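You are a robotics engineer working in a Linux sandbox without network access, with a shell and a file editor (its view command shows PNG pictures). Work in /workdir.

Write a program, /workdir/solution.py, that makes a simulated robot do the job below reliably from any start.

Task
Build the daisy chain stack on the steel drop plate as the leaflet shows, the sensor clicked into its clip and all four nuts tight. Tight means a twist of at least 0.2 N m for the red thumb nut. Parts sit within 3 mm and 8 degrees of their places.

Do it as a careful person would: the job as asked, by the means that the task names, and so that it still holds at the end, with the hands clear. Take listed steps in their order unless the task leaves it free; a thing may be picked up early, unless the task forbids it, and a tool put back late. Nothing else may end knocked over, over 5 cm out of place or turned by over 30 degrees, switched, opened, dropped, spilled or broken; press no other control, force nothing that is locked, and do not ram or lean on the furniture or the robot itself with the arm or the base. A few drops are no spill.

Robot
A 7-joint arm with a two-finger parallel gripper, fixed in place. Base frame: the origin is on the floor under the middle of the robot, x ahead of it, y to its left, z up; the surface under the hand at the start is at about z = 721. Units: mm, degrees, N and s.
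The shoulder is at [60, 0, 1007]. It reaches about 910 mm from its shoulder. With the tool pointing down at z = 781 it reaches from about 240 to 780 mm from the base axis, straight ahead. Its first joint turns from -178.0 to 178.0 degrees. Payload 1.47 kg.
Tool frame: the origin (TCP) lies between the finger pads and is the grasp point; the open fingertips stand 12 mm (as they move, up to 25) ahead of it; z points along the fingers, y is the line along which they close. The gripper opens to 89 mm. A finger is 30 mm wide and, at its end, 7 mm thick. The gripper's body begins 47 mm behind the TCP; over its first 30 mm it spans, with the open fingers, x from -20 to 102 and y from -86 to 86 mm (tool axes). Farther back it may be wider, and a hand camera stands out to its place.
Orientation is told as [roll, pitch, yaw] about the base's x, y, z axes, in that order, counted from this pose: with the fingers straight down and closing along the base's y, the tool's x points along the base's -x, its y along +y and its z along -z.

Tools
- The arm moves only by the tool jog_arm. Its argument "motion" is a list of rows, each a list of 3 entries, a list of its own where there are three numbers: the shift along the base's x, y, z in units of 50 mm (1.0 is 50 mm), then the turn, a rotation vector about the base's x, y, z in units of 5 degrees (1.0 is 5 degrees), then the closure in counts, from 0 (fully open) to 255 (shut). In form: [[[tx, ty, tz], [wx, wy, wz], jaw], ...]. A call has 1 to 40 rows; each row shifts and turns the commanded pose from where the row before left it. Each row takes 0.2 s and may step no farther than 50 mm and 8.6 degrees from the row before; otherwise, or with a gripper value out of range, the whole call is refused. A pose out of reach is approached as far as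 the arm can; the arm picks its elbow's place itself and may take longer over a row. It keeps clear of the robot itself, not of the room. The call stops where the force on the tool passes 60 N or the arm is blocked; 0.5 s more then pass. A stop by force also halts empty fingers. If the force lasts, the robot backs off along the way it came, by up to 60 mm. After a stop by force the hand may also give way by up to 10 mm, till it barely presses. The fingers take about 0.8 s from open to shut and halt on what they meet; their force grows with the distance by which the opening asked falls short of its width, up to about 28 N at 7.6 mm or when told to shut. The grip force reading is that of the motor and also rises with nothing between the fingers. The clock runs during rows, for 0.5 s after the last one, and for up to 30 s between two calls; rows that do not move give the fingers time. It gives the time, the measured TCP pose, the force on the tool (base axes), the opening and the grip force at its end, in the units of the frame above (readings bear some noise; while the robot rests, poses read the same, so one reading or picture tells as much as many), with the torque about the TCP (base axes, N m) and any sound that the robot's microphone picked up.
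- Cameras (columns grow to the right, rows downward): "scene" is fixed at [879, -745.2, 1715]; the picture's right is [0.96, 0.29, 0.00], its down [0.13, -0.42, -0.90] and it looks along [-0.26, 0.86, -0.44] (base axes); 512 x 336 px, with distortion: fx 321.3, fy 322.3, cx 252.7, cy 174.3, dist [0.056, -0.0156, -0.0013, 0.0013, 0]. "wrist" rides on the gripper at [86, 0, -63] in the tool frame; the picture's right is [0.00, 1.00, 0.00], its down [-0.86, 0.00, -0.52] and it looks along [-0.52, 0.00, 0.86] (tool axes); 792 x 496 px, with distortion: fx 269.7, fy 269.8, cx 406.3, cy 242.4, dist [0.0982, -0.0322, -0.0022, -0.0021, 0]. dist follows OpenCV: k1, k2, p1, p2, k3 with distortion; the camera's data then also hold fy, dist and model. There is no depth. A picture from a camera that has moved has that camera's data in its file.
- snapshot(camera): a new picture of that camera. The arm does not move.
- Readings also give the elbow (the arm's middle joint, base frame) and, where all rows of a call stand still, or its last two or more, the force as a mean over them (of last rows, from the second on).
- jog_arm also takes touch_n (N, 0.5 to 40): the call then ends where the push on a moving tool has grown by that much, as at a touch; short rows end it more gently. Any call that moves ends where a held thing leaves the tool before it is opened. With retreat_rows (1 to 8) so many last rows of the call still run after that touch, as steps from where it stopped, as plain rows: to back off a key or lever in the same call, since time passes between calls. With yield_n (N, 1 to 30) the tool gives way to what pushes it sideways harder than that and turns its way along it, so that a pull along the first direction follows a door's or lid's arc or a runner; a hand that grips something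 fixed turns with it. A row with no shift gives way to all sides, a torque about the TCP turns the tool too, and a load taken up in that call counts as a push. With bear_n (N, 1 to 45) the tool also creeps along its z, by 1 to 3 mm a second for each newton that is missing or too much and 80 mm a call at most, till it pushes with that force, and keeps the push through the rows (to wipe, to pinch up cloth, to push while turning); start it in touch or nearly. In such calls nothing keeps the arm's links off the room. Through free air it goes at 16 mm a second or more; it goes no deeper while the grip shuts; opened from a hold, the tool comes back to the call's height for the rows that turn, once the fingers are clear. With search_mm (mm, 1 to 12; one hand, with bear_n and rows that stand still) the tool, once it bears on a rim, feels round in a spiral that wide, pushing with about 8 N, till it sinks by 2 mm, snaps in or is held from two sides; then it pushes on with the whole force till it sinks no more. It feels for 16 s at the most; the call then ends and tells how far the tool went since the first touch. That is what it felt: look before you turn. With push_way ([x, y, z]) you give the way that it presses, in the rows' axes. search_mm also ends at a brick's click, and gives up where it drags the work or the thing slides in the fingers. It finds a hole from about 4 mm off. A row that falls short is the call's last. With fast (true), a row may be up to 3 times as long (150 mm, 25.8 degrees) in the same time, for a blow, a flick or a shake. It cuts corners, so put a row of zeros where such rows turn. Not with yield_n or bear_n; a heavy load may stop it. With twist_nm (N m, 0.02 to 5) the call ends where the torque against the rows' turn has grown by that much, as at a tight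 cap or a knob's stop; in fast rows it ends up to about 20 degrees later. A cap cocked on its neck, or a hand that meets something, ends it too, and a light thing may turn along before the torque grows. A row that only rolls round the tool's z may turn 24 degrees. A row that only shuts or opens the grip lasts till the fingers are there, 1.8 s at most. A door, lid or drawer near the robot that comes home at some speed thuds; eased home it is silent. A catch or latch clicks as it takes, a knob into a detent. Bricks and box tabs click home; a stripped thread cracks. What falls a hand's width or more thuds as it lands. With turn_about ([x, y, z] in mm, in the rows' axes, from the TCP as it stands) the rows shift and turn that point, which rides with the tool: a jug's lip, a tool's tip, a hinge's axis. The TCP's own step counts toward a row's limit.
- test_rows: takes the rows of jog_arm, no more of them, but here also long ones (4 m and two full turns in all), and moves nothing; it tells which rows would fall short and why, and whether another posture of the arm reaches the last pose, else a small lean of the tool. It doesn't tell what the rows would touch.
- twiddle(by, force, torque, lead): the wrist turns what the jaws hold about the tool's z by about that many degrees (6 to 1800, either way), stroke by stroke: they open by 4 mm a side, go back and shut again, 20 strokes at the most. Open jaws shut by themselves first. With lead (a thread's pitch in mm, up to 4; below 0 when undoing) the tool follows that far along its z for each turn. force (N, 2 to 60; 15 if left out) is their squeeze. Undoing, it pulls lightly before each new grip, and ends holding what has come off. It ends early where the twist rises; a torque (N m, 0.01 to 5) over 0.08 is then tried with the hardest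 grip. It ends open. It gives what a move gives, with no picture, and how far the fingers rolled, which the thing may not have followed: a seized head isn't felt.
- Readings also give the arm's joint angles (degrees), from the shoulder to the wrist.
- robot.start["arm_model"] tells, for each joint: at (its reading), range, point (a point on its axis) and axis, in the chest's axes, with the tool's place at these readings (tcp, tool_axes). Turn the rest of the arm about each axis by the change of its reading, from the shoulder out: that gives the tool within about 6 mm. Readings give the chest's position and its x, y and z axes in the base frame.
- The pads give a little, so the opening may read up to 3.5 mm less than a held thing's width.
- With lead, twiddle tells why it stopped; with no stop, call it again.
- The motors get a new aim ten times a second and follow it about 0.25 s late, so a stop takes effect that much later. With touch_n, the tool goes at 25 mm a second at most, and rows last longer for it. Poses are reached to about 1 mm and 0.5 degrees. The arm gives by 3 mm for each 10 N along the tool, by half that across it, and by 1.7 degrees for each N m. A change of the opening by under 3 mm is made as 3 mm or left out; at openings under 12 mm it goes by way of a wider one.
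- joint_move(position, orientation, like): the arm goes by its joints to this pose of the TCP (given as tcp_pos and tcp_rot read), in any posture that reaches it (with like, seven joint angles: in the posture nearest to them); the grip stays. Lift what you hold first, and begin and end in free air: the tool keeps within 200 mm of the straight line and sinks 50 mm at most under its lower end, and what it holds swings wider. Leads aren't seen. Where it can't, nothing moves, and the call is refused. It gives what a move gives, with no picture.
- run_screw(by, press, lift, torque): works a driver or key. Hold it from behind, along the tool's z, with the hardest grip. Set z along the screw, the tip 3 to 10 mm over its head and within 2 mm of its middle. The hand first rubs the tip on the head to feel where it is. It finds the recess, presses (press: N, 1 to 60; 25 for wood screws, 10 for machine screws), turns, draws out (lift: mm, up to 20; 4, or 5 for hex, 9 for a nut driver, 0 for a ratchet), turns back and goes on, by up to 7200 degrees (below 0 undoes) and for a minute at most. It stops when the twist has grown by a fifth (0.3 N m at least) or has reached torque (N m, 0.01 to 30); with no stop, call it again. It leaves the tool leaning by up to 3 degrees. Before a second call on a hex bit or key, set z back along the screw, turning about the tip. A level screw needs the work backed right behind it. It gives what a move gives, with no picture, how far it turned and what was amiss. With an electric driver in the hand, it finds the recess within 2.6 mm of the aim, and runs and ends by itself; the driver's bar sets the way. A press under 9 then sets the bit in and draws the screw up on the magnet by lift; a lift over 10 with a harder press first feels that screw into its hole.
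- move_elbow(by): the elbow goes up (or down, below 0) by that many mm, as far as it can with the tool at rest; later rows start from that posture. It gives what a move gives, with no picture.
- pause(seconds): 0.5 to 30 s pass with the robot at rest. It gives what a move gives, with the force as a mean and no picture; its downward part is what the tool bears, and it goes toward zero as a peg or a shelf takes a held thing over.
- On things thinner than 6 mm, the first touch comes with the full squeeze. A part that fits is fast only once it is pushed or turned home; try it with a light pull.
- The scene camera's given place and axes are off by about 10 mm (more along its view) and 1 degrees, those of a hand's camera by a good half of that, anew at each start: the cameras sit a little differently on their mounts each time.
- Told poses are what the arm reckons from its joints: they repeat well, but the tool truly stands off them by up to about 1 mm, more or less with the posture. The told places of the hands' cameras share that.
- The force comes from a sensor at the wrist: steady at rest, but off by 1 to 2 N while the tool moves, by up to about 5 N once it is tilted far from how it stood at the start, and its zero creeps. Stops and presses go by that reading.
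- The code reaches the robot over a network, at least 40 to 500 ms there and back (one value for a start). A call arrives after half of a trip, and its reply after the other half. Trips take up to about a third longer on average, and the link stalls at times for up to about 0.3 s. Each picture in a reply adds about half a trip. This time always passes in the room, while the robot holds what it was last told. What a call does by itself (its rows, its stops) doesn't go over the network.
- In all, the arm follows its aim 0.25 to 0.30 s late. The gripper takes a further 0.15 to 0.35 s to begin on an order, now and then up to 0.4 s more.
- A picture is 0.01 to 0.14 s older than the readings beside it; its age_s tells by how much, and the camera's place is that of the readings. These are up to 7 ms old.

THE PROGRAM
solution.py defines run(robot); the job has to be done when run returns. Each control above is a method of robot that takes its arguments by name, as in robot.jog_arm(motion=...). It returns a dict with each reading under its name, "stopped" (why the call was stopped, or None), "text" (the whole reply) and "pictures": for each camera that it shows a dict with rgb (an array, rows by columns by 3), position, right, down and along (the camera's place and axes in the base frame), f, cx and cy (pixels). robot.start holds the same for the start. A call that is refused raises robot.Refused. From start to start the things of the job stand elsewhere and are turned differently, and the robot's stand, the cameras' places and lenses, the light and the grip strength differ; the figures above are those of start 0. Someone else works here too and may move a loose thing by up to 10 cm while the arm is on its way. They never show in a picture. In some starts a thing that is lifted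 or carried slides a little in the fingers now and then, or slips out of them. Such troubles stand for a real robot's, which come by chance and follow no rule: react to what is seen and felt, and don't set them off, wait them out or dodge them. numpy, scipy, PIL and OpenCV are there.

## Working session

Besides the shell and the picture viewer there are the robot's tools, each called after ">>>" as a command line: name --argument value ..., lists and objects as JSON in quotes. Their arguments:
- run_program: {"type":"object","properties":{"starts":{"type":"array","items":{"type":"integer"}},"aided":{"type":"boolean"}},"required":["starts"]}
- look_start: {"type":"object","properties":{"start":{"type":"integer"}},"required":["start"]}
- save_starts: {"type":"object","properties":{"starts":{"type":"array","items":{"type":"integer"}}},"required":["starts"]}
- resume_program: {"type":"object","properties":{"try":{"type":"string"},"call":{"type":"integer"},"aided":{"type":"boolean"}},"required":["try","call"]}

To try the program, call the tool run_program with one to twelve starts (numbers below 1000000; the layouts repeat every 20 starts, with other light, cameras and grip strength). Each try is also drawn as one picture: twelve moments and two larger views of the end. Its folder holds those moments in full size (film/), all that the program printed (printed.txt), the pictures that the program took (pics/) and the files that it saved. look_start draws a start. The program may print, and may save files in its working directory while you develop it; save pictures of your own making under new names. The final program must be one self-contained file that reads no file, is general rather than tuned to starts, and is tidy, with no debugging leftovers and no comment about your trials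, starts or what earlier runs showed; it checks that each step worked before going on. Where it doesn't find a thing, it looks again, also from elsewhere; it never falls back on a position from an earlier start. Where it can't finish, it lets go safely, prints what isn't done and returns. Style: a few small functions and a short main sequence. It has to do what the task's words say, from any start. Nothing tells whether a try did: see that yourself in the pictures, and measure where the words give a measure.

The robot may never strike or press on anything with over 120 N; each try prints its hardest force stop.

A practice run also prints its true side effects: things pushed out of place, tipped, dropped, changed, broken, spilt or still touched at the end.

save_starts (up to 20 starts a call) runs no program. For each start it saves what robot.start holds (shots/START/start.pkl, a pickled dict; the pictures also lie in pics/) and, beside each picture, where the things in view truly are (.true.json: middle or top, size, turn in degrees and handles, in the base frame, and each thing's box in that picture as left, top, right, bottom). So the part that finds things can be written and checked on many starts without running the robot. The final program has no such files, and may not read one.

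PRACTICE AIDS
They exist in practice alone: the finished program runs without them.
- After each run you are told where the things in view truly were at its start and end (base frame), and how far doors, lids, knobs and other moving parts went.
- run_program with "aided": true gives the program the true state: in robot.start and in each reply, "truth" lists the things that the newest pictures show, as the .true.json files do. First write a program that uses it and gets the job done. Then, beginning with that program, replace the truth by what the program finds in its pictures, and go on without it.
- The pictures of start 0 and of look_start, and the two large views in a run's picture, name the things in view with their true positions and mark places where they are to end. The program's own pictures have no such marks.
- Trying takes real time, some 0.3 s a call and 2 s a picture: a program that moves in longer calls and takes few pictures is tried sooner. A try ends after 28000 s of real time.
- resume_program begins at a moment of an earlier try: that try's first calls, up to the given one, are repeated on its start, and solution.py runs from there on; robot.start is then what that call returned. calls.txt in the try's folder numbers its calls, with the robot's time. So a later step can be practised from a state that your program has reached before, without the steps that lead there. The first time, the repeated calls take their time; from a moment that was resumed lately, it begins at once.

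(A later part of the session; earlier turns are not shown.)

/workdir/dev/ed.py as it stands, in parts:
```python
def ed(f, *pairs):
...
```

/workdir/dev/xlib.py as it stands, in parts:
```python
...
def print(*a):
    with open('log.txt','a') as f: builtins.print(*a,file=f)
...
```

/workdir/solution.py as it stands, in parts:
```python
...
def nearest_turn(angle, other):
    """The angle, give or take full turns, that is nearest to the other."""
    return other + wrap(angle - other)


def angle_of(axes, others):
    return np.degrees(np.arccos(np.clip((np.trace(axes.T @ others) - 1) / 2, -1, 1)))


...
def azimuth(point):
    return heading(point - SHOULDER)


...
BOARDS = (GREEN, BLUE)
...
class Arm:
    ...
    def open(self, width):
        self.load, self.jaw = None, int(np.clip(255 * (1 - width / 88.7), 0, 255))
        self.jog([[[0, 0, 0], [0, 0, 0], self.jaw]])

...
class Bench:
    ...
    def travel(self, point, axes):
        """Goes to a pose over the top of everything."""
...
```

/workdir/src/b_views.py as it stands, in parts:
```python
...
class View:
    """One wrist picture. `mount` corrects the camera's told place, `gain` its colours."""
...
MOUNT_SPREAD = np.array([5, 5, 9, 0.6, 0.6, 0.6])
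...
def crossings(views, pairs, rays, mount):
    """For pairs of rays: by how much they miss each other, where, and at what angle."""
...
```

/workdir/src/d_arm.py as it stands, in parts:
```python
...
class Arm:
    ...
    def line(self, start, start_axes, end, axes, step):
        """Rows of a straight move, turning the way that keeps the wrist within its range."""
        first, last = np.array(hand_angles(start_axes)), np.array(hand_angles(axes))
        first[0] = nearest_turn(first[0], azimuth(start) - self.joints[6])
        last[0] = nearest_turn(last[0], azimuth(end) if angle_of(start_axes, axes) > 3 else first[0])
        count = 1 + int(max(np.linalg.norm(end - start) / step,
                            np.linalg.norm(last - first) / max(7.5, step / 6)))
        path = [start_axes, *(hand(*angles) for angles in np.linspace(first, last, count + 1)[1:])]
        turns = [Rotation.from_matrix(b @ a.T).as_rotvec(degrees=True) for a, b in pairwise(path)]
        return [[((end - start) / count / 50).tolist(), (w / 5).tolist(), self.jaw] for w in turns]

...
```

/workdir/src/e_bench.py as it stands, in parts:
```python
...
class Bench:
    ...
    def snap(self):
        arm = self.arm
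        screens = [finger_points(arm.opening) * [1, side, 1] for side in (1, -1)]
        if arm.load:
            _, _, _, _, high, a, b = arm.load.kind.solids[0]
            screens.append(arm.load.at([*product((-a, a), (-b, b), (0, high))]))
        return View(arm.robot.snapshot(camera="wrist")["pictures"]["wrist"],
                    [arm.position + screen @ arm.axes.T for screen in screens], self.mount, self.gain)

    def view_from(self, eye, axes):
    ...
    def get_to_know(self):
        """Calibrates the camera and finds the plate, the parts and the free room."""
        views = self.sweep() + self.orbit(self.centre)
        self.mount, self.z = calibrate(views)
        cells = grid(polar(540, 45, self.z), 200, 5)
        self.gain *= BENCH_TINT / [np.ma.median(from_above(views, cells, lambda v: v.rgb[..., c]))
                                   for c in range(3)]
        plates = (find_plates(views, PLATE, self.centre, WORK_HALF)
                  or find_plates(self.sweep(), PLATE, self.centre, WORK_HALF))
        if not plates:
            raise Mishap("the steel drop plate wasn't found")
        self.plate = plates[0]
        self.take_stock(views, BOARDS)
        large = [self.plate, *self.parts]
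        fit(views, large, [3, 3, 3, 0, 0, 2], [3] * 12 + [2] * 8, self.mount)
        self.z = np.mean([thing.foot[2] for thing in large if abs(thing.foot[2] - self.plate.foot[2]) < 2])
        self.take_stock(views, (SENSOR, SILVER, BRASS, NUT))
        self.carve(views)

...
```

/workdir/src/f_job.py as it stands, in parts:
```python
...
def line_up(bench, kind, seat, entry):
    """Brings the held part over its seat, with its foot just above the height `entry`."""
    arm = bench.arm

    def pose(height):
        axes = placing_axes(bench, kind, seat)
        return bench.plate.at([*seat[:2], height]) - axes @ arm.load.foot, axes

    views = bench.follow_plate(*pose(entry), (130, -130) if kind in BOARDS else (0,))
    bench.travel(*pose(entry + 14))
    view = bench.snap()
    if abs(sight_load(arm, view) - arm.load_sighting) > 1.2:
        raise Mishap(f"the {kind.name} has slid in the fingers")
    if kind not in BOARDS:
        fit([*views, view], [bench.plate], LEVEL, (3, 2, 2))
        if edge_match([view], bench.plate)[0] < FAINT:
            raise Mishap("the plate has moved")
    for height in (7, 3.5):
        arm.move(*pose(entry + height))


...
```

```bash
cd /workdir && cat src/a_shapes.py src/b_views.py
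```

```text
"""Builds the daisy chain stack on the steel drop plate.

The wrist camera finds each thing by matching a solid model of it to the edges in several
pictures; parts are then lowered into place by feel. Units: mm, degrees, N, N m.
"""
from copy import copy
from dataclasses import dataclass, replace
from functools import cache, cached_property
from heapq import heappop, heappush
from itertools import combinations, cycle, pairwise, product

import cv2
import numpy as np
from scipy import ndimage
from scipy.optimize import least_squares
from scipy.spatial.transform import Rotation

# ---------------------------------------------------------------- geometry

UP = np.array([0.0, 0.0, 1.0])
SHOULDER = np.array([60.0, 0.0, 1007.0])
CAMERA = np.array([86.0, 0.0, -63.0])  # in the tool frame
NOMINAL_BENCH = 721.0
GAP = 16  # how much wider than a part the fingers open


def turn(axes, angles):
    return Rotation.from_euler(axes, angles, degrees=True).as_matrix()


def spin(vector):
    return Rotation.from_rotvec(vector, degrees=True).as_matrix()


def wrap(angle):
    return (angle + 180) % 360 - 180


def nearest_turn(angle, other):
    """The angle, give or take full turns, that is nearest to the other."""
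    return other + wrap(angle - other)


def angle_of(axes, others):
    return np.degrees(np.arccos(np.clip((np.trace(axes.T @ others) - 1) / 2, -1, 1)))


def heading(vector):
    return np.degrees(np.arctan2(vector[1], vector[0]))


def azimuth(point):
    return heading(point - SHOULDER)


def radius(point):
    return np.hypot(*(point - SHOULDER)[:2])


def polar(distance, angle, z):
    return SHOULDER * [1, 1, 0] + turn("z", angle)[:, 0] * distance + UP * z


def hand(facing, lean=0.0, bank=0.0):
    """Tool axes with the camera's side toward `facing` and the fingers leaning that way."""
    return turn("yxz", [-lean, bank, facing]) @ np.diag([1.0, -1.0, -1.0])


def hand_angles(axes):
    return (wrap(heading(axes[:, 1]) + 90), heading([-axes[2, 2], axes[2, 0]]),
            -np.degrees(np.arcsin(axes[2, 1])))


def grid(centre, half, step):
    """A level square of points."""
    x, y = np.meshgrid(*[np.arange(-half, half + step / 2, step)] * 2)
    return centre + np.stack([x, y, 0 * x], -1)


def tip_reach(opening):
    """How far the fingertips stand ahead of the TCP."""
    return 25.2 - 0.0027 * (opening - 19) ** 2


def finger_points(opening):
    """Points on the finger on the tool's +y side."""
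    return np.array([(x, opening / 2 + out * np.interp(back, [0, 35, 45, 57], [7, 13, 21, 33]),
                      tip_reach(opening) - back)
                     for back, x, out in product(range(0, 70, 6), range(-15, 16, 6), (0, 1))])


@cache
def hand_points(opening):
    """Points on the fingers, open and shut on a part, and on the body, camera and wrist."""
    fingers = [finger_points(width) * [1, side, 1]
               for width in (opening, opening - GAP + 2) for side in (1, -1)]
    body = [(x, y * np.interp(-z, [40, 60], [62, 84]), z) for x, y, z in product(
        range(-20, 21, 8), np.linspace(-1, 1, 23), range(-40, -130, -8))
            if z == -40 or abs(x) == 20 or abs(y) == 1]
    camera = [*product(range(26, 104, 7), range(-56, 57, 7), [-57])]
    wrist = [(56 * np.cos(w), 56 * np.sin(w), z)
             for w in np.radians(range(0, 360, 8)) for z in range(-92, -260, -7)]
    return np.vstack([*fingers, body, camera, wrist])


# ---------------------------------------------------------------- the things

def box(x, y, low, high, length, width):
    return "box", x, y, low, high, length / 2, width / 2


def rod(x, y, low, high, diameter):
    return "rod", x, y, low, high, diameter / 2, diameter / 2


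def spacer(length):
    return [rod(0, 0, 0, length, 13.8), rod(0, 0, 0, 0, 7), rod(0, 0, length, length, 7)]


@dataclass(frozen=True, eq=False)
class Kind:
    """A sort of thing. Its solids are measured from the middle of its foot."""
    name: str
    solids: list  # the first one has the colour
    hue: tuple  # range in degrees; None for bare metal
    height: float
    grip_at: float = 0.0  # height of the point by which it is held
    covers: tuple = ()  # solids of other things that sit on it


HOLES = [(-56, 29), (56, 29), (-56, -29), (56, -29)]
CHIPS = [*product((-36, -18, 0, 18, 36), (-21, 21)), *product((-50, -31, 31, 50), (0,))]
BOARD_SOLIDS = ([box(0, 0, 0, 1.6, 132, 77), box(0, 0, 1.6, 16.6, 32, 13)]
                + [box(x, y, 2.2, 2.2, 12, 12) for x, y in CHIPS]
                + [rod(x, y, 1.6, 1.6, 8) for x, y in HOLES])
STACK_X, CLIP_X, PLATE_TOP, CLIP_TOP, POST_TOP = -16.0, 78.75, 14.0, 19.8, 60.6
POSTS = [(STACK_X + x, y) for x, y in HOLES]
CLIP_SIZES = [(PLATE_TOP, CLIP_TOP, 22.7, 22.7), (CLIP_TOP, CLIP_TOP, 18.3, 18.3)]
PLATE_SOLIDS = ([box(CLIP_X, 0, *size) for size in CLIP_SIZES]
                + [box(0, 0, PLATE_TOP, PLATE_TOP, 189, 101.5)]
                + [rod(x, y, PLATE_TOP, 58, 5.8) for x, y in POSTS]
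                + [rod(x, y, POST_TOP, POST_TOP, 4.4) for x, y in POSTS])

GOLD = (25, 65)
PLATE = Kind("steel drop plate", PLATE_SOLIDS, GOLD, POST_TOP)
CLIP = Kind("clip", [box(0, 0, *size) for size in CLIP_SIZES], GOLD, CLIP_TOP)
SENSOR = Kind("sensor", [box(0, 0, 0, 20, 16, 16), rod(0, 0, 20, 24, 5.5)], (245, 315), 24, 14)
SILVER = Kind("silver spacer", spacer(12), None, 12, 6)
BRASS = Kind("brass spacer", spacer(24), GOLD, 24, 12)
GREEN = Kind("green board", BOARD_SOLIDS, (95, 175), 16.6, 10)
BLUE = Kind("blue board", BOARD_SOLIDS, (195, 240), 16.6, 10)
NUT = Kind("thumb nut", [rod(0, 0, 5, 15, 24.2), rod(0, 0, 15, 15, 6.8), rod(0, 0, 0, 5, 13)],
           (-25, 22), 15, 9)
BOARDS = (GREEN, BLUE)


@dataclass(eq=False)
class Thing:
    kind: Kind
    axes: np.ndarray
    foot: np.ndarray
    score: float = 0.0

    def at(self, points):
        """Base-frame place of points given in the thing's own frame."""
        return self.foot + np.asarray(points) @ self.axes.T

    def local(self, points):
        return (points - self.foot) @ self.axes

    @property
    def middle(self):
        return self.at(UP * self.kind.height / 2)

    @property
    def upright(self):
        return self.axes[2, 2] > 0.97

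    @property
    def up(self):
        """The way in which it is lifted off; only a board can lie propped up."""
        return self.axes[:, 2] if self.kind in BOARDS else UP

    def same_as(self, other):
        return self.kind is other.kind and np.linalg.norm(self.middle - other.middle) < 11

    def seen_from(self, origin, axes):
        return replace(self, axes=axes.T @ self.axes, foot=(self.foot - origin) @ axes)

    def carried_by(self, origin, axes):
        return replace(self, axes=axes @ self.axes, foot=origin + axes @ self.foot)

    def distance(self, points):
        """How far each of the points is from the thing."""
        local, gaps = self.local(np.atleast_2d(points)), []
        for shape, x, y, _, high, a, b in [*self.kind.solids, *self.kind.covers]:
            off = abs(local[:, :2] - [x, y])
            side = np.hypot(*off.T) - a if shape == "rod" else np.hypot(*(off - [a, b]).clip(0).T)
            gaps.append(np.hypot(side.clip(0), (abs(local[:, 2] - high / 2) - high / 2).clip(0)))
        return np.min(gaps, 0)


def filling(solid):
    """Points spread through a solid."""
    _, x, y, low, high, a, b = solid
    ring = [(np.cos(w), np.sin(w)) for w in np.radians(np.arange(0, 360, 15))]
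    return np.array([(x + 0.85 * a * c, y + 0.85 * b * s, z)
                     for c, s in ring for z in np.linspace(low, high, 4)[1:]])


def hidden(solids, points, eye):
    """Which of the points do the solids hide from the eye?"""
    covered = np.zeros(len(points), bool)
    ray = eye - points + 1e-9
    for shape, x, y, low, high, a, b in solids:
        if high - low < 1:
            continue
        origin = points - [x, y, (low + high) / 2]
        half = np.array([a, b, (high - low) / 2]) - 0.05
        enter, leave = (-np.sign(ray) * half - origin) / ray, (np.sign(ray) * half - origin) / ray
        if shape == "rod":
            square = (ray[:, :2] ** 2).sum(1)
            nearest = -(origin * ray)[:, :2].sum(1) / square
            chord = nearest ** 2 - ((origin[:, :2] ** 2).sum(1) - half[0] ** 2) / square
            chord = np.sign(chord) * np.sqrt(abs(chord))
            enter[:, :2], leave[:, :2] = (nearest - chord)[:, None], (nearest + chord)[:, None]
        covered |= np.maximum(enter.max(1), 0) < leave.min(1)
    return covered


def segment(start, end):
    """Points along a straight edge, each with the edge's direction."""
    way = np.subtract(end, start)
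    length = np.linalg.norm(way)
    along = np.linspace(1.5, length - 1.5, int(min(length / 1.5, 30)))[:, None] / length
    return np.hstack([start + along * way, 0 * along + way / length])


def outline(kind, eye, streaks=0):
    """Points on the edges and streaks of light that the eye sees, and their directions."""
    edges = []
    for shape, x, y, low, high, a, b in kind.solids:
        levels = (low, high) if high - low > 3 else (high,)
        if shape == "box":
            corners = [(x + a, y + b), (x - a, y + b), (x - a, y - b), (x + a, y - b)]
            edges += [segment((*corners[i - 1], z), (*corners[i], z))
                      for i in range(4) for z in levels]
        else:
            w = np.linspace(0, 2 * np.pi, int(max(20, 4 * a)), endpoint=False)
            edges += [np.column_stack([x + a * np.cos(w), y + a * np.sin(w), z + 0 * w,
                                       -np.sin(w), np.cos(w), 0 * w]) for z in levels]
            side = np.arccos(a / max(a, np.hypot(eye[0] - x, eye[1] - y)))
            w = np.arctan2(eye[1] - y, eye[0] - x) + np.linspace(-side, side, 2 + streaks)
            corners = zip(x + a * np.cos(w), y + a * np.sin(w))
        if len(levels) == 2:
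            edges += [segment((*corner, low), (*corner, high)) for corner in corners]
    edges = np.vstack(edges)
    edges = edges[~hidden([*kind.solids, *kind.covers], edges[:, :3], eye)]
    return edges[:, :3], edges[:, 3:]


# ---------------------------------------------------------------- pictures

BENCH_TINT = np.array([156.0, 152.0, 136.0], np.float32)  # pictures are balanced to this


def sample(image, pixels):
    """Image values at a list or a 2-D array of pixel positions."""
    if not pixels.size:
        return np.zeros(pixels.shape[:-1] + image.shape[2:])
    if pixels.ndim == 2:
        return sample(image, pixels[None])[0]
    return np.float32(cv2.remap(image, np.float32(pixels), None, cv2.INTER_LINEAR,
                                borderMode=cv2.BORDER_REPLICATE))


class View:
    """One wrist picture. `mount` corrects the camera's told place, `gain` its colours."""

    def __init__(self, picture, screens, mount, gain):
        self.rgb, self.gain = np.asarray(picture["rgb"]), gain
        self.screens = screens  # point clouds of what rides in front of the camera
        self.told_eye = np.array(picture["position"], float)
        self.told_axes = Rotation.from_matrix(
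            np.column_stack([picture["right"], picture["down"], picture["along"]])).as_matrix()
        self.focal = np.array([picture["f"], picture.get("fy", picture["f"])])
        self.centre = np.array([picture["cx"], picture["cy"]])
        self.distortion = np.array(picture.get("dist", np.zeros(5)), float)
        self.masks = {}
        self.correct(mount)

    def correct(self, mount):
        self.eye = self.told_eye + self.told_axes @ mount[:3]
        self.axes = self.told_axes @ spin(mount[3:])

    def screened(self, screens):
        """The same view, with other things masked."""
        view = copy(self)
        view.screens = screens
        vars(view).pop("window", None)
        return view

    def project(self, points):
        q = (points - self.eye) @ self.axes
        x, y = (q[..., i] / np.maximum(q[..., 2], 1e-3) for i in (0, 1))
        k1, k2, p1, p2, k3 = self.distortion
        r2 = np.minimum(x * x + y * y, 2.6)
        scale = 1 + r2 * (k1 + r2 * (k2 + r2 * k3)) + 2 * (p1 * y + p2 * x)
        flat = np.stack([x * scale + p2 * r2, y * scale + p1 * r2], -1)
        return np.where(r2[..., None] < 2.6, flat * self.focal + self.centre, -99.0)

    @cached_property
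    def window(self):
        """The part of the picture that is clear of the gripper."""
        mask = np.zeros(self.rgb.shape[:2], np.uint8)
        mask[4:-50, 4:-4] = 1
        for screen in self.screens:
            pixels = self.project(screen)
            if len(pixels := pixels[pixels[:, 0] > -99]):
                hull = cv2.convexHull(pixels.astype(np.int32))
                cv2.fillConvexPoly(mask, hull, 0)
                cv2.polylines(mask, [hull], True, 0, 5)
        return mask

    def shows(self, pixels):
        return sample(self.window, pixels) > 0

    @cached_property
    def image(self):
        return np.int16(cv2.GaussianBlur(self.rgb * self.gain, (0, 0), 0.6) + 0.5)

    @cached_property
    def grain(self):
        """Edge normals as doubled angles: 1000 long on a clear edge, 0 on a plain face."""
        gx, gy = (cv2.Scharr(self.image, cv2.CV_32F, *d) / 32 for d in ((1, 0), (0, 1)))
        xx, yy, xy = (gx * gx).sum(2), (gy * gy).sum(2), (gx * gy).sum(2)
        power = xx + yy + 0.3 * cv2.GaussianBlur(xx + yy, (0, 0), 2) + 25
        return np.int16(1000 * np.dstack([(xx - yy) / power, 2 * xy / power]))

    def coloured(self, hue):
        """Where the picture shows the hue, or no colour at all for None."""
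        if hue not in self.masks:
            h, s, v = cv2.split(cv2.cvtColor(np.float32(self.image), cv2.COLOR_RGB2HSV))
            mask = s < 0.3 if hue is None else ((h - hue[0]) % 360 < hue[1] - hue[0]) & (s > 0.3)
            self.masks[hue] = np.uint8(mask & (v > 25))
        return self.masks[hue]

    @cached_property
    def glints(self):
        """Small colourless things that stand out from what is around them."""
        grey = np.uint8(np.clip(110 * np.log1p(self.image.mean(2) / 30), 0, 255))
        contrast = cv2.absdiff(grey, cv2.medianBlur(grey, 51))
        return (contrast.clip(10, 50) - 10) * self.coloured(None)

    @cached_property
    def bare(self):
        """Where the picture shows the bare bench."""
        ratio = np.log(cv2.GaussianBlur(self.image / BENCH_TINT, (0, 0), 1) + 1e-3)
        light = ratio.mean(2)
        tint = np.linalg.norm(ratio - light[..., None], axis=2)
        plain = cv2.morphologyEx(light, cv2.MORPH_GRADIENT, np.ones((3, 3))) < 0.05
        patches, _ = ndimage.label(ndimage.binary_opening(plain & (tint < 0.06), iterations=2))
        return np.uint8(patches == np.bincount(patches.ravel(), minlength=2)[1:].argmax() + 1)

    def edges_of(self, thing):
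        """Visible edge points of a thing: place, pixel, normal and pixels per mm of shift."""
        streaks = 4 if thing.kind is SILVER and not thing.upright else 0
        points, ways = outline(thing.kind, thing.local(self.eye), streaks)
        points, ways = thing.at(points), ways @ thing.axes.T
        pixels = self.project(points)
        rates = np.stack([self.project(points + e) - pixels for e in np.eye(3)], -1)
        ways = np.einsum("nij,nj->ni", rates, ways)
        length = np.linalg.norm(ways, axis=1)
        seen = self.shows(pixels) & (length > 0.2 * np.linalg.norm(rates, axis=(1, 2)))
        if not thing.upright:  # edges that fall on one another count once
            cells = pixels // (2 * self.focal / np.linalg.norm(thing.foot - self.eye)) @ [1, 1j]
            seen = np.flatnonzero(seen)[np.unique(cells[seen], return_index=True)[1]]
        normals = ways[seen, ::-1] * [1, -1] / length[seen, None]
        return points[seen], pixels[seen], normals, rates[seen]


def from_above(views, points, layer):
    """layer(view) at the points, for each view; masked where the view doesn't show them."""
    pixels = [view.project(points) for view in views]
    return np.ma.array([sample(layer(view), p) for view, p in zip(views, pixels)],
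                       mask=[~view.shows(p) for view, p in zip(views, pixels)])


# ---------------------------------------------------------------- camera calibration

MOUNT_SPREAD = np.array([5, 5, 9, 0.6, 0.6, 0.6])


def features(view):
    """Marks in the picture as seen from above: their rays (camera frame) and descriptors."""
    height = view.eye[2] - NOMINAL_BENCH
    points = grid(view.eye - UP * height, 1.3 * height, height / 300)
    pixels = view.project(points)
    grey = cv2.normalize(cv2.cvtColor(view.rgb, cv2.COLOR_RGB2GRAY), None, 0, 255, cv2.NORM_MINMAX)
    sift = cv2.SIFT_create(1200, contrastThreshold=0.015)
    inside = ((pixels > 6) & (pixels < np.array(grey.shape[::-1]) - 6)).all(2)
    marks, descriptors = sift.detectAndCompute(np.uint8(sample(grey, pixels)), np.uint8(inside))
    places = points[0, 0] + np.array([(*mark.pt, 0) for mark in marks]) * height / 300
    rays = (places - view.eye) @ view.axes
    return rays / np.linalg.norm(rays, axis=1, keepdims=True), descriptors


def crossings(views, pairs, rays, mount):
    """For pairs of rays: by how much they miss each other, where, and at what angle."""
    for view in views:
        view.correct(mount)
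    eyes = np.array([view.eye for view in views])[pairs]
    a, b = np.einsum("nkij,nkj->kni", np.array([view.axes for view in views])[pairs], rays)
    normal, base = np.cross(a, b), eyes[:, 1] - eyes[:, 0]
    sine = np.linalg.norm(normal, axis=1) + 1e-9
    depth = (np.cross(base, b) * normal).sum(1) / sine ** 2
    return (base * normal).sum(1) / sine, eyes[:, 0] + a * depth[:, None], sine


def calibrate(views):
    """The camera's mount error and the bench's height, from marks seen in several views."""
    found = [features(view) for view in views]
    pairs, rays = [], []
    for i, j in combinations(range(len(views)), 2):
        for best, second in cv2.BFMatcher().knnMatch(found[i][1], found[j][1], k=2):
            if best.distance < 0.7 * second.distance:
                pairs.append((i, j))
                rays.append((found[i][0][best.queryIdx], found[j][0][best.trainIdx]))
    pairs, rays, mount = np.array(pairs), np.array(rays), np.zeros(6)
    miss, places, sine = crossings(views, pairs, rays, mount)
    keep = (abs(miss) < 30) & (sine > 0.15) & (abs(places[:, 2] - NOMINAL_BENCH) < 120)
    pairs, rays = pairs[keep], rays[keep]
    for scale in (5, 1.5, 0.5):
        mount = least_squares(lambda m: np.r_[crossings(views, pairs, rays, m)[0], m / MOUNT_SPREAD],
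                              mount, loss="cauchy", f_scale=scale).x
    miss, places, _ = crossings(views, pairs, rays, mount)
    places = places[abs(miss) < 1]

    def area(level):
        return len(np.unique(places[abs(places[:, 2] - level) < 2, :2] // 25, axis=0))

    return mount, max(NOMINAL_BENCH + np.arange(-18, 16.0), key=area) - 1
```

```bash
cd /workdir && cat dev/hook.py dev/mk.sh; cat /tmp/pb.py; ls; ls tries 2>/dev/null | tail -30
```

```text
# ======== development logging
import sys, pickle, time, traceback
np.set_printoptions(precision=2, suppress=True, linewidth=200)
_CAP, _CHECK, _DROP, _CALM, _STEPS = 3200, False, 0.2, 0, None; _BIAS = {NUT: 1}
_G = dict(t=0, n=0, shots=[], bench=None, truth=[])
def _log(*a):
    with open('log.txt', 'a') as f: print('%d %.0f' % (_G['n'], _G['t']), *a, file=f)
def _who(k=2):
    f = sys._getframe(k); L = []
    while f and f.f_code.co_name not in ('run', 'do_step'):
        if f.f_code.co_name not in ('jog', 'w', '<listcomp>'): L.append(f.f_code.co_name)
        f = f.f_back
    return '.'.join(L[::-1])
def _th(t):
    return t and '%s %s yaw %.1f tilt %.1f/%.0f s=%.2f' % (t.kind.name[:6], t.foot, heading(t.axes[:, 0]), np.degrees(np.arccos(np.clip(t.axes[2, 2], -1, 1))), heading(t.axes[:, 2]), t.score)
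def _pk(t): return t and (t.kind.name, t.axes.copy(), t.foot.copy(), t.kind.covers)
class _Rec:
    def __init__(s, r): s.r = r; s.start = r.start; s.Refused = r.Refused
    def __getattr__(s, name):
        def w(**k):
            if _G['t'] > _CAP: raise KeyboardInterrupt
            if _DROP and name == 'jog_arm' and _G['bench'].arm.load and _who().endswith('travel.move') and _G['rng'].random() < _DROP * _BIAS.get(_G['bench'].arm.load.kind, 0) and 'touch_n' not in k and _G.get('drops', 0) < 1:
                a = _G['bench'].arm; _G['drops'] = 1; _G['n'] += 1; _log('INJECTED DROP', a.load.kind.name, _who())
                s.r.jog_arm(motion=k['motion'][:min(28, _G['rng'].integers(len(k['motion']) + 1))] + [[[0, 0, 0], [0, 0, 0], int(255 * (1 - (a.opening + 8) / 88.7))]] * 4 + [[[0, 0, 0], [0, 0, 0], 255]] * 5); k['motion'] = [[[0, 0, 0], [0, 0, 0], 255]]
            _G['n'] += 1
            try: r = getattr(s.r, name)(**k)
            except Exception as e: _log('REFUSED', name, _who(), e); raise
            b = _G['bench']; a = b.arm
            if name == 'snapshot':
                _G['truth'] = r.get('truth') or []
                _G['shots'].append(dict(n=_G['n'], name=_who(), pic={x: y for x, y in r['pictures']['wrist'].items() if x != 'rgb'}, truth=r.get('truth'), r={x: y for x, y in a.reply.items() if x not in ('pictures', 'truth')}, mount=b.mount.copy(), gain=b.gain.copy(), z=b.z, load=_pk(a.load), plate=_pk(b.plate)))
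                if a.load:
                    h = a.held
                    for t in _G['truth']:
                        if 'centre' in t and np.linalg.norm(h.middle - t['centre']) < 15: _log('   TRUE held off', (t['centre'] - h.middle) @ a.axes, 'tilt', t.get('tilt'))
            elif name == 'test_rows':
                if 'fall' in r['text']: _log(_who(), r['text'][:150])
            else:
                _G['t'] = r['time']; ex = ''
                if a.load and b.plate:
                    h = a.load.carried_by(np.array(r['tcp_pos']), turn('xyz', r['tcp_rot']) @ np.diag([-1., 1, -1])); ex = 'foot %s' % b.plate.local(h.foot)
                _log(_who(), {x: y for x, y in k.items() if x not in ('motion', 'like', 'position', 'orientation', 'push_way')} or '', r['tcp_pos'], r['tcp_rot'], 'F', r['force'], 'Tz', r['torque'][2], 'w', r['grip_width'], 'J7 %.0f' % r['joint angles'][6], ex, 'HEARD %s' % r['heard'] if 'heard' in r else '', 'STOP ' + r['stopped'].replace('the force on the tool changed by as much as was asked', 'touch').split('; the commanded')[0][:90] if r['stopped'] else '')
            return r
        return w
def _wrap(name, show, owner=None):
    f = getattr(owner, name) if owner else globals()[name]
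    def w(*a, **k):
        r = f(*a, **k); t = show(r, *a)
        if t: _log('  >', _who() + '.' + name, t)
        return r
    setattr(owner, name, w) if owner else globals().__setitem__(name, w)
_wrap('find', lambda r, v, k, *a: k.name + ': ' + ' | '.join(map(_th, r[:6])))
_wrap('sight_load', lambda r, arm, *a: '%.1f' % r)
_wrap('rate', lambda r, v, t: None if _who(3).split('.')[-1] in ('find', 'see_load') else _th(t) + (' loc %s' % _G['bench'].plate.local(t.foot) if _G['bench'].plate else ''))
_wrap('line_up', lambda r, b, *a: _th(b.plate))
_wrap('touch_plate', lambda r, b: 'z %.2f mount %s' % (b.z, b.mount), Bench)
_wrap('get_to_know', lambda r, b: 'z %.2f mount %s gain %s' % (b.z, b.mount, b.gain), Bench)
def _done(r, b, k, *a):
    _G['drops'] = 0; _G['done'] = _G.get('done', 0) + 1
    pickle.dump(_G['shots'], open('shots.pkl', 'wb'))
    return 'DONE ' + k.name
_wrap('do_step', _done)
_wrap('follow_plate', lambda r, b, *a: '%s match %.2f' % (_th(b.plate), edge_match(r, b.plate)[0]), Bench)
def _check_nuts(b):
    arm = b.arm
    def yaw(p):
        b.snap(); return [t['yaw'] for t in _G['truth'] if 'nut' in t['name'] and np.linalg.norm(p - t['centre']) < 20]
    for _, seat, _ in STEPS[-4:]:
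        p = b.plate.at(seat); ax = hand(azimuth(p) + 100); arm.open(50)
        b.travel(p + UP * 29.5, ax); out = yaw(p)
        zero = regrip_nut(arm, p[2] + 29.5); out += [round(arm.twist - zero, 2)] + yaw(p)
        for i in range(12):
            arm.roll(2.5, 5); out += ['%.2f:%s' % (arm.twist - zero, ''.join('%d' % wrap(out[0] - y) for y in yaw(p)))]
            if arm.twist - zero > .32: break
        arm.open(50)
        _log('NUTCHECK', out); b.rise()
_bi = Bench.__init__
def _binit(s, arm): _bi(s, arm); _G['bench'] = s
Bench.__init__ = _binit
def _minit(s, *a):
    Exception.__init__(s, *a); _log('MISHAP', _who(), *a)
    if 'get where' in a[0]: _log('   TEXT', _G['bench'].arm.reply['text'][:900].replace('\n', ' | '))
Mishap.__init__ = _minit
_run = run
def run(robot):
    t0 = time.time()
    _G['rng'] = np.random.default_rng(int(np.asarray(robot.start['pictures']['wrist']['rgb']).sum()))
    if _G['rng'].random() < _CALM: globals()['_DROP'] = 0
    if _STEPS: STEPS[:] = [STEPS[i] for i in _STEPS]
    try:
        _run(_Rec(robot))
        if _CHECK and _G.get('done') == 15 and robot.start.get('truth'):
            globals()['_CAP'] = 1e9; _check_nuts(_G['bench'])
    except KeyboardInterrupt: _log('CRASH time cap')
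    except Exception: _log('CRASH', traceback.format_exc())
    finally:
        b = _G['bench']; pickle.dump(_G['shots'], open('shots.pkl', 'wb'))
        if b.heights is not None: cv2.imwrite('heights.png', np.uint8(np.sqrt(b.heights / 200) * 255)[::-1])
        _log('END real', round(time.time() - t0))
cd /workdir; cat src/*.py > solution.py; [ "$1" = final ] || cat dev/hook.py >> solution.py; python -c "import solution"
import re,glob,numpy as np
np.set_printoptions(precision=2,suppress=True,linewidth=200)
R=[]
def P(l):
    m=re.search(r'steel +\[ *(\S+) +(\S+) .*?yaw (\S+) .* s=(\S+)',l); return np.array([float(x) for x in m.groups()])
for d in sorted(glob.glob('/workdir/runs/01[5-9]*')+glob.glob('/workdir/runs/02*')):
    H=[];k=None;cur=None
    for l in open(d+'/log.txt'):
        if m:=re.search(r'grasp.rate (\w+)',l): k=m[1]
        if 'on_seat.follow_plate steel' in l: H.append(P(l))
        if 'line_up steel' in l:
            cur=None
            if k in('green','blue') and len(H)>3:
                p=P(l); ref=np.median(H[-5:],0); cur=[d[-11:],l.split()[0],k,*(p-ref)[:3],p[3],*(H[-1]-ref)[:3],0]; R.append(cur)
            else: H.append(P(l))
        if cur and 'feel_way_in.feel' in l and "'touch_n': 4" in l: cur[-1]+=1
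A=np.array([r[3:] for r in R]); print(len(A),A.mean(0),A.std(0))
for r in R:
    if r[-1]>1 or abs(r[5])>.6 or abs(r[9])>.6: print(r[:3],np.array(r[3:]))
dev
pics
runs
shots
solution.py
src
start0
```

```bash
cd /workdir && sed -i "s/^    H=\[\];k=None;cur=None/    H=[];k=None;cur=None\n    import os\n    if not os.path.exists(d+'\/log.txt'): continue/" /tmp/pb.py && python /tmp/pb.py; df -h /workdir | tail -1; du -sh runs
```

```text
85 [ 0.1   0.22 -0.06  0.4  -0.04  0.02 -0.02  1.56] [0.42 0.49 0.4  0.06 0.24 0.19 0.07 1.72]
['15_start114', '503', 'blue'] [-0.21 -0.39  0.2   0.51  0.08  0.    0.    2.  ]
['015_start33', '305', 'green'] [0.74 0.86 0.7  0.48 0.12 0.   0.   3.  ]
['015_start35', '357', 'green'] [ 0.24  0.22 -1.1   0.29  0.    0.    0.    3.  ]
['015_start35', '526', 'blue'] [ 0.73  0.92 -0.8   0.33 -0.05  0.    0.    1.  ]
['015_start36', '320', 'green'] [ 0.2  -0.12 -0.8   0.37  0.14  0.    0.    1.  ]
['015_start45', '471', 'blue'] [ 0.75  0.2  -0.1   0.34 -0.11  0.01  0.    2.  ]
['016_start38', '486', 'blue'] [ 0.24  0.26 -0.1   0.37 -0.03  0.08  0.   10.  ]
['016_start46', '295', 'green'] [ 0.41  0.01 -0.5   0.37  0.   -0.04  0.    5.  ]
['016_start60', '346', 'green'] [-0.3   0.21  0.2   0.47  0.    0.    0.1   3.  ]
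['020_start71', '834', 'blue'] [ 1.08  1.06 -0.7   0.42  0.    0.09  0.    5.  ]
['021_start73', '731', 'blue'] [ 0.19 -0.21  0.9   0.29  0.79 -0.16 -0.1   1.  ]
['021_start75', '484', 'blue'] [ 0.34  1.05  0.3   0.39 -0.05  0.12  0.1   4.  ]
['021_start76', '342', 'green'] [ 0.88 -0.7  -0.6   0.32  0.    0.05  0.    3.  ]
['021_start78', '284', 'green'] [-0.53 -0.57 -0.6   0.45  0.   -0.14  0.    1.  ]
['021_start79', '359', 'green'] [ 0.83  0.04 -0.8   0.4  -0.09  0.    0.    1.  ]
['022_start74', '267', 'green'] [ 0.63  0.8   0.7   0.38 -0.27 -0.07  0.    1.  ]
['022_start81', '289', 'green'] [-0.94 -0.78  1.6   0.32 -0.09  0.    0.   12.  ]
['022_start81', '358', 'green'] [-0.89 -0.42  1.    0.31  0.12  0.13 -0.2   1.  ]
['022_start84', '316', 'green'] [ 0.31  0.65  0.6   0.39 -0.15  0.09  0.    4.  ]
['022_start94', '287', 'green'] [ 0.36  1.42  0.5   0.41 -0.17 -0.03  0.    4.  ]
['022_start94', '448', 'blue'] [-0.17  1.12  0.5   0.45  0.04 -0.17 -0.1   2.  ]
/dev/vda        252G  9.4G   72G  12% /
7.8G	runs
```

```bash
cd /workdir && cat dev/ed.py && cat > /tmp/e19.py <<'EOF'
exec(open('dev/ed.py').read())
ed('src/f_job.py',
'''    arm = bench.arm

    def pose(height):''','''    arm, known = bench.arm, bench.plate

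    def pose(height):''',
'''    bench.travel(*pose(entry + 14))
''','''    if kind in BOARDS and np.linalg.norm(bench.plate.foot - known.foot) < 3:
        bench.plate = known  # a held board hides too much of the plate for a fine fit
    bench.travel(*pose(entry + 14))
''')
EOF
python /tmp/e19.py && sh dev/mk.sh final && awk 'length>100{print FILENAME":"FNR": "length}' solution.py; python -m pyflakes solution.py 2>&1 | head; python -m pycodestyle --max-line-length=100 solution.py 2>&1 | head
```

```text
def ed(f, *pairs):
    p='/workdir/'+f; s=open(p).read()
    for a,b in zip(pairs[::2],pairs[1::2]):
        if isinstance(a,tuple):
            i=s.index(a[0]); j=s.index(a[1],i+1) if a[1] else len(s); s=s[:i]+b+s[j:]
        else:
            assert s.count(a)==1,(s.count(a),a); s=s.replace(a,b)
    open(p,'w').write(s)
solution.py:434: 101
solution.py:738: 101
solution.py:869: 102
solution.py:906: 107
python3.13: No module named pyflakes
python3.13: No module named pycodestyle
```

```bash
cd /workdir && cat > /tmp/e20.py <<'EOF'
exec(open('dev/ed.py').read())
ed('src/b_views.py',
'''    for scale in (5, 1.5, 0.5):
        mount = least_squares(lambda m: np.r_[crossings(views, pairs, rays, m)[0], m / MOUNT_SPREAD],
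                              mount, loss="cauchy", f_scale=scale).x
    miss, places, _ = crossings(views, pairs, rays, mount)
    places = places[abs(miss) < 1]

    def area(level):
        return len(np.unique(places[abs(places[:, 2] - level) < 2, :2] // 25, axis=0))

''','''
    def misfit(mount):
        return np.r_[crossings(views, pairs, rays, mount)[0], mount / MOUNT_SPREAD]

    def area(level):
        return len(np.unique(places[abs(places[:, 2] - level) < 2, :2] // 25, axis=0))

    for scale in (5, 1.5, 0.5):
        mount = least_squares(misfit, mount, loss="cauchy", f_scale=scale).x
    miss, places, _ = crossings(views, pairs, rays, mount)
    places = places[abs(miss) < 1]
''')
ed('src/d_arm.py',
'''        last[0] = nearest_turn(last[0], azimuth(end) if angle_of(start_axes, axes) > 3 else first[0])
''','''        turning = angle_of(start_axes, axes) > 3
        last[0] = nearest_turn(last[0], azimuth(end) if turning else first[0])
''')
ed('src/e_bench.py',
'''        return View(arm.robot.snapshot(camera="wrist")["pictures"]["wrist"],
                    [arm.position + screen @ arm.axes.T for screen in screens], self.mount, self.gain)
''','''        screens = [arm.position + screen @ arm.axes.T for screen in screens]
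        picture = arm.robot.snapshot(camera="wrist")["pictures"]["wrist"]
        return View(picture, screens, self.mount, self.gain)
''',
'''        self.z = np.mean([thing.foot[2] for thing in large if abs(thing.foot[2] - self.plate.foot[2]) < 2])
''','''        levels = np.array([thing.foot[2] for thing in large])
        self.z = levels[abs(levels - levels[0]) < 2].mean()
''')
EOF
python /tmp/e20.py && sh dev/mk.sh final && awk 'length>100{print FILENAME":"FNR": "length}' solution.py
cat > dev/unused.py <<'EOF'
import ast,re,collections
s=open('/workdir/solution.py').read(); t=ast.parse(s)
loads=collections.Counter()
for n in ast.walk(t):
    if isinstance(n,ast.Name) and isinstance(n.ctx,ast.Load): loads[n.id]+=1
    if isinstance(n,ast.Attribute) and isinstance(n.ctx,ast.Load): loads[n.attr]+=1
for n in ast.walk(t):
    names=[]
    if isinstance(n,(ast.FunctionDef,ast.ClassDef)): names=[n.name]
    if isinstance(n,ast.Name) and isinstance(n.ctx,ast.Store): names=[n.id]
    if isinstance(n,ast.Attribute) and isinstance(n.ctx,ast.Store): names=[n.attr]
    if isinstance(n,ast.alias): names=[n.asname or n.name]
    for x in names:
        if not loads[x] and x not in('_','__init__','run'): print('unused',x,n.lineno)
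for f in ast.walk(t):
    if isinstance(f,ast.FunctionDef):
        L={n.id for n in ast.walk(f) if isinstance(n,ast.Name) and isinstance(n.ctx,ast.Load)}
        S={n.id for n in ast.walk(f) if isinstance(n,ast.Name) and isinstance(n.ctx,ast.Store)}|{a.arg for a in f.args.args}
        if S-L-{'_','self'}: print(f.name,S-L-{'_','self'})
EOF
python dev/unused.py; wc solution.py; cp -r src /tmp/src_023
```

```text
 1528  8591 68257 solution.py
```

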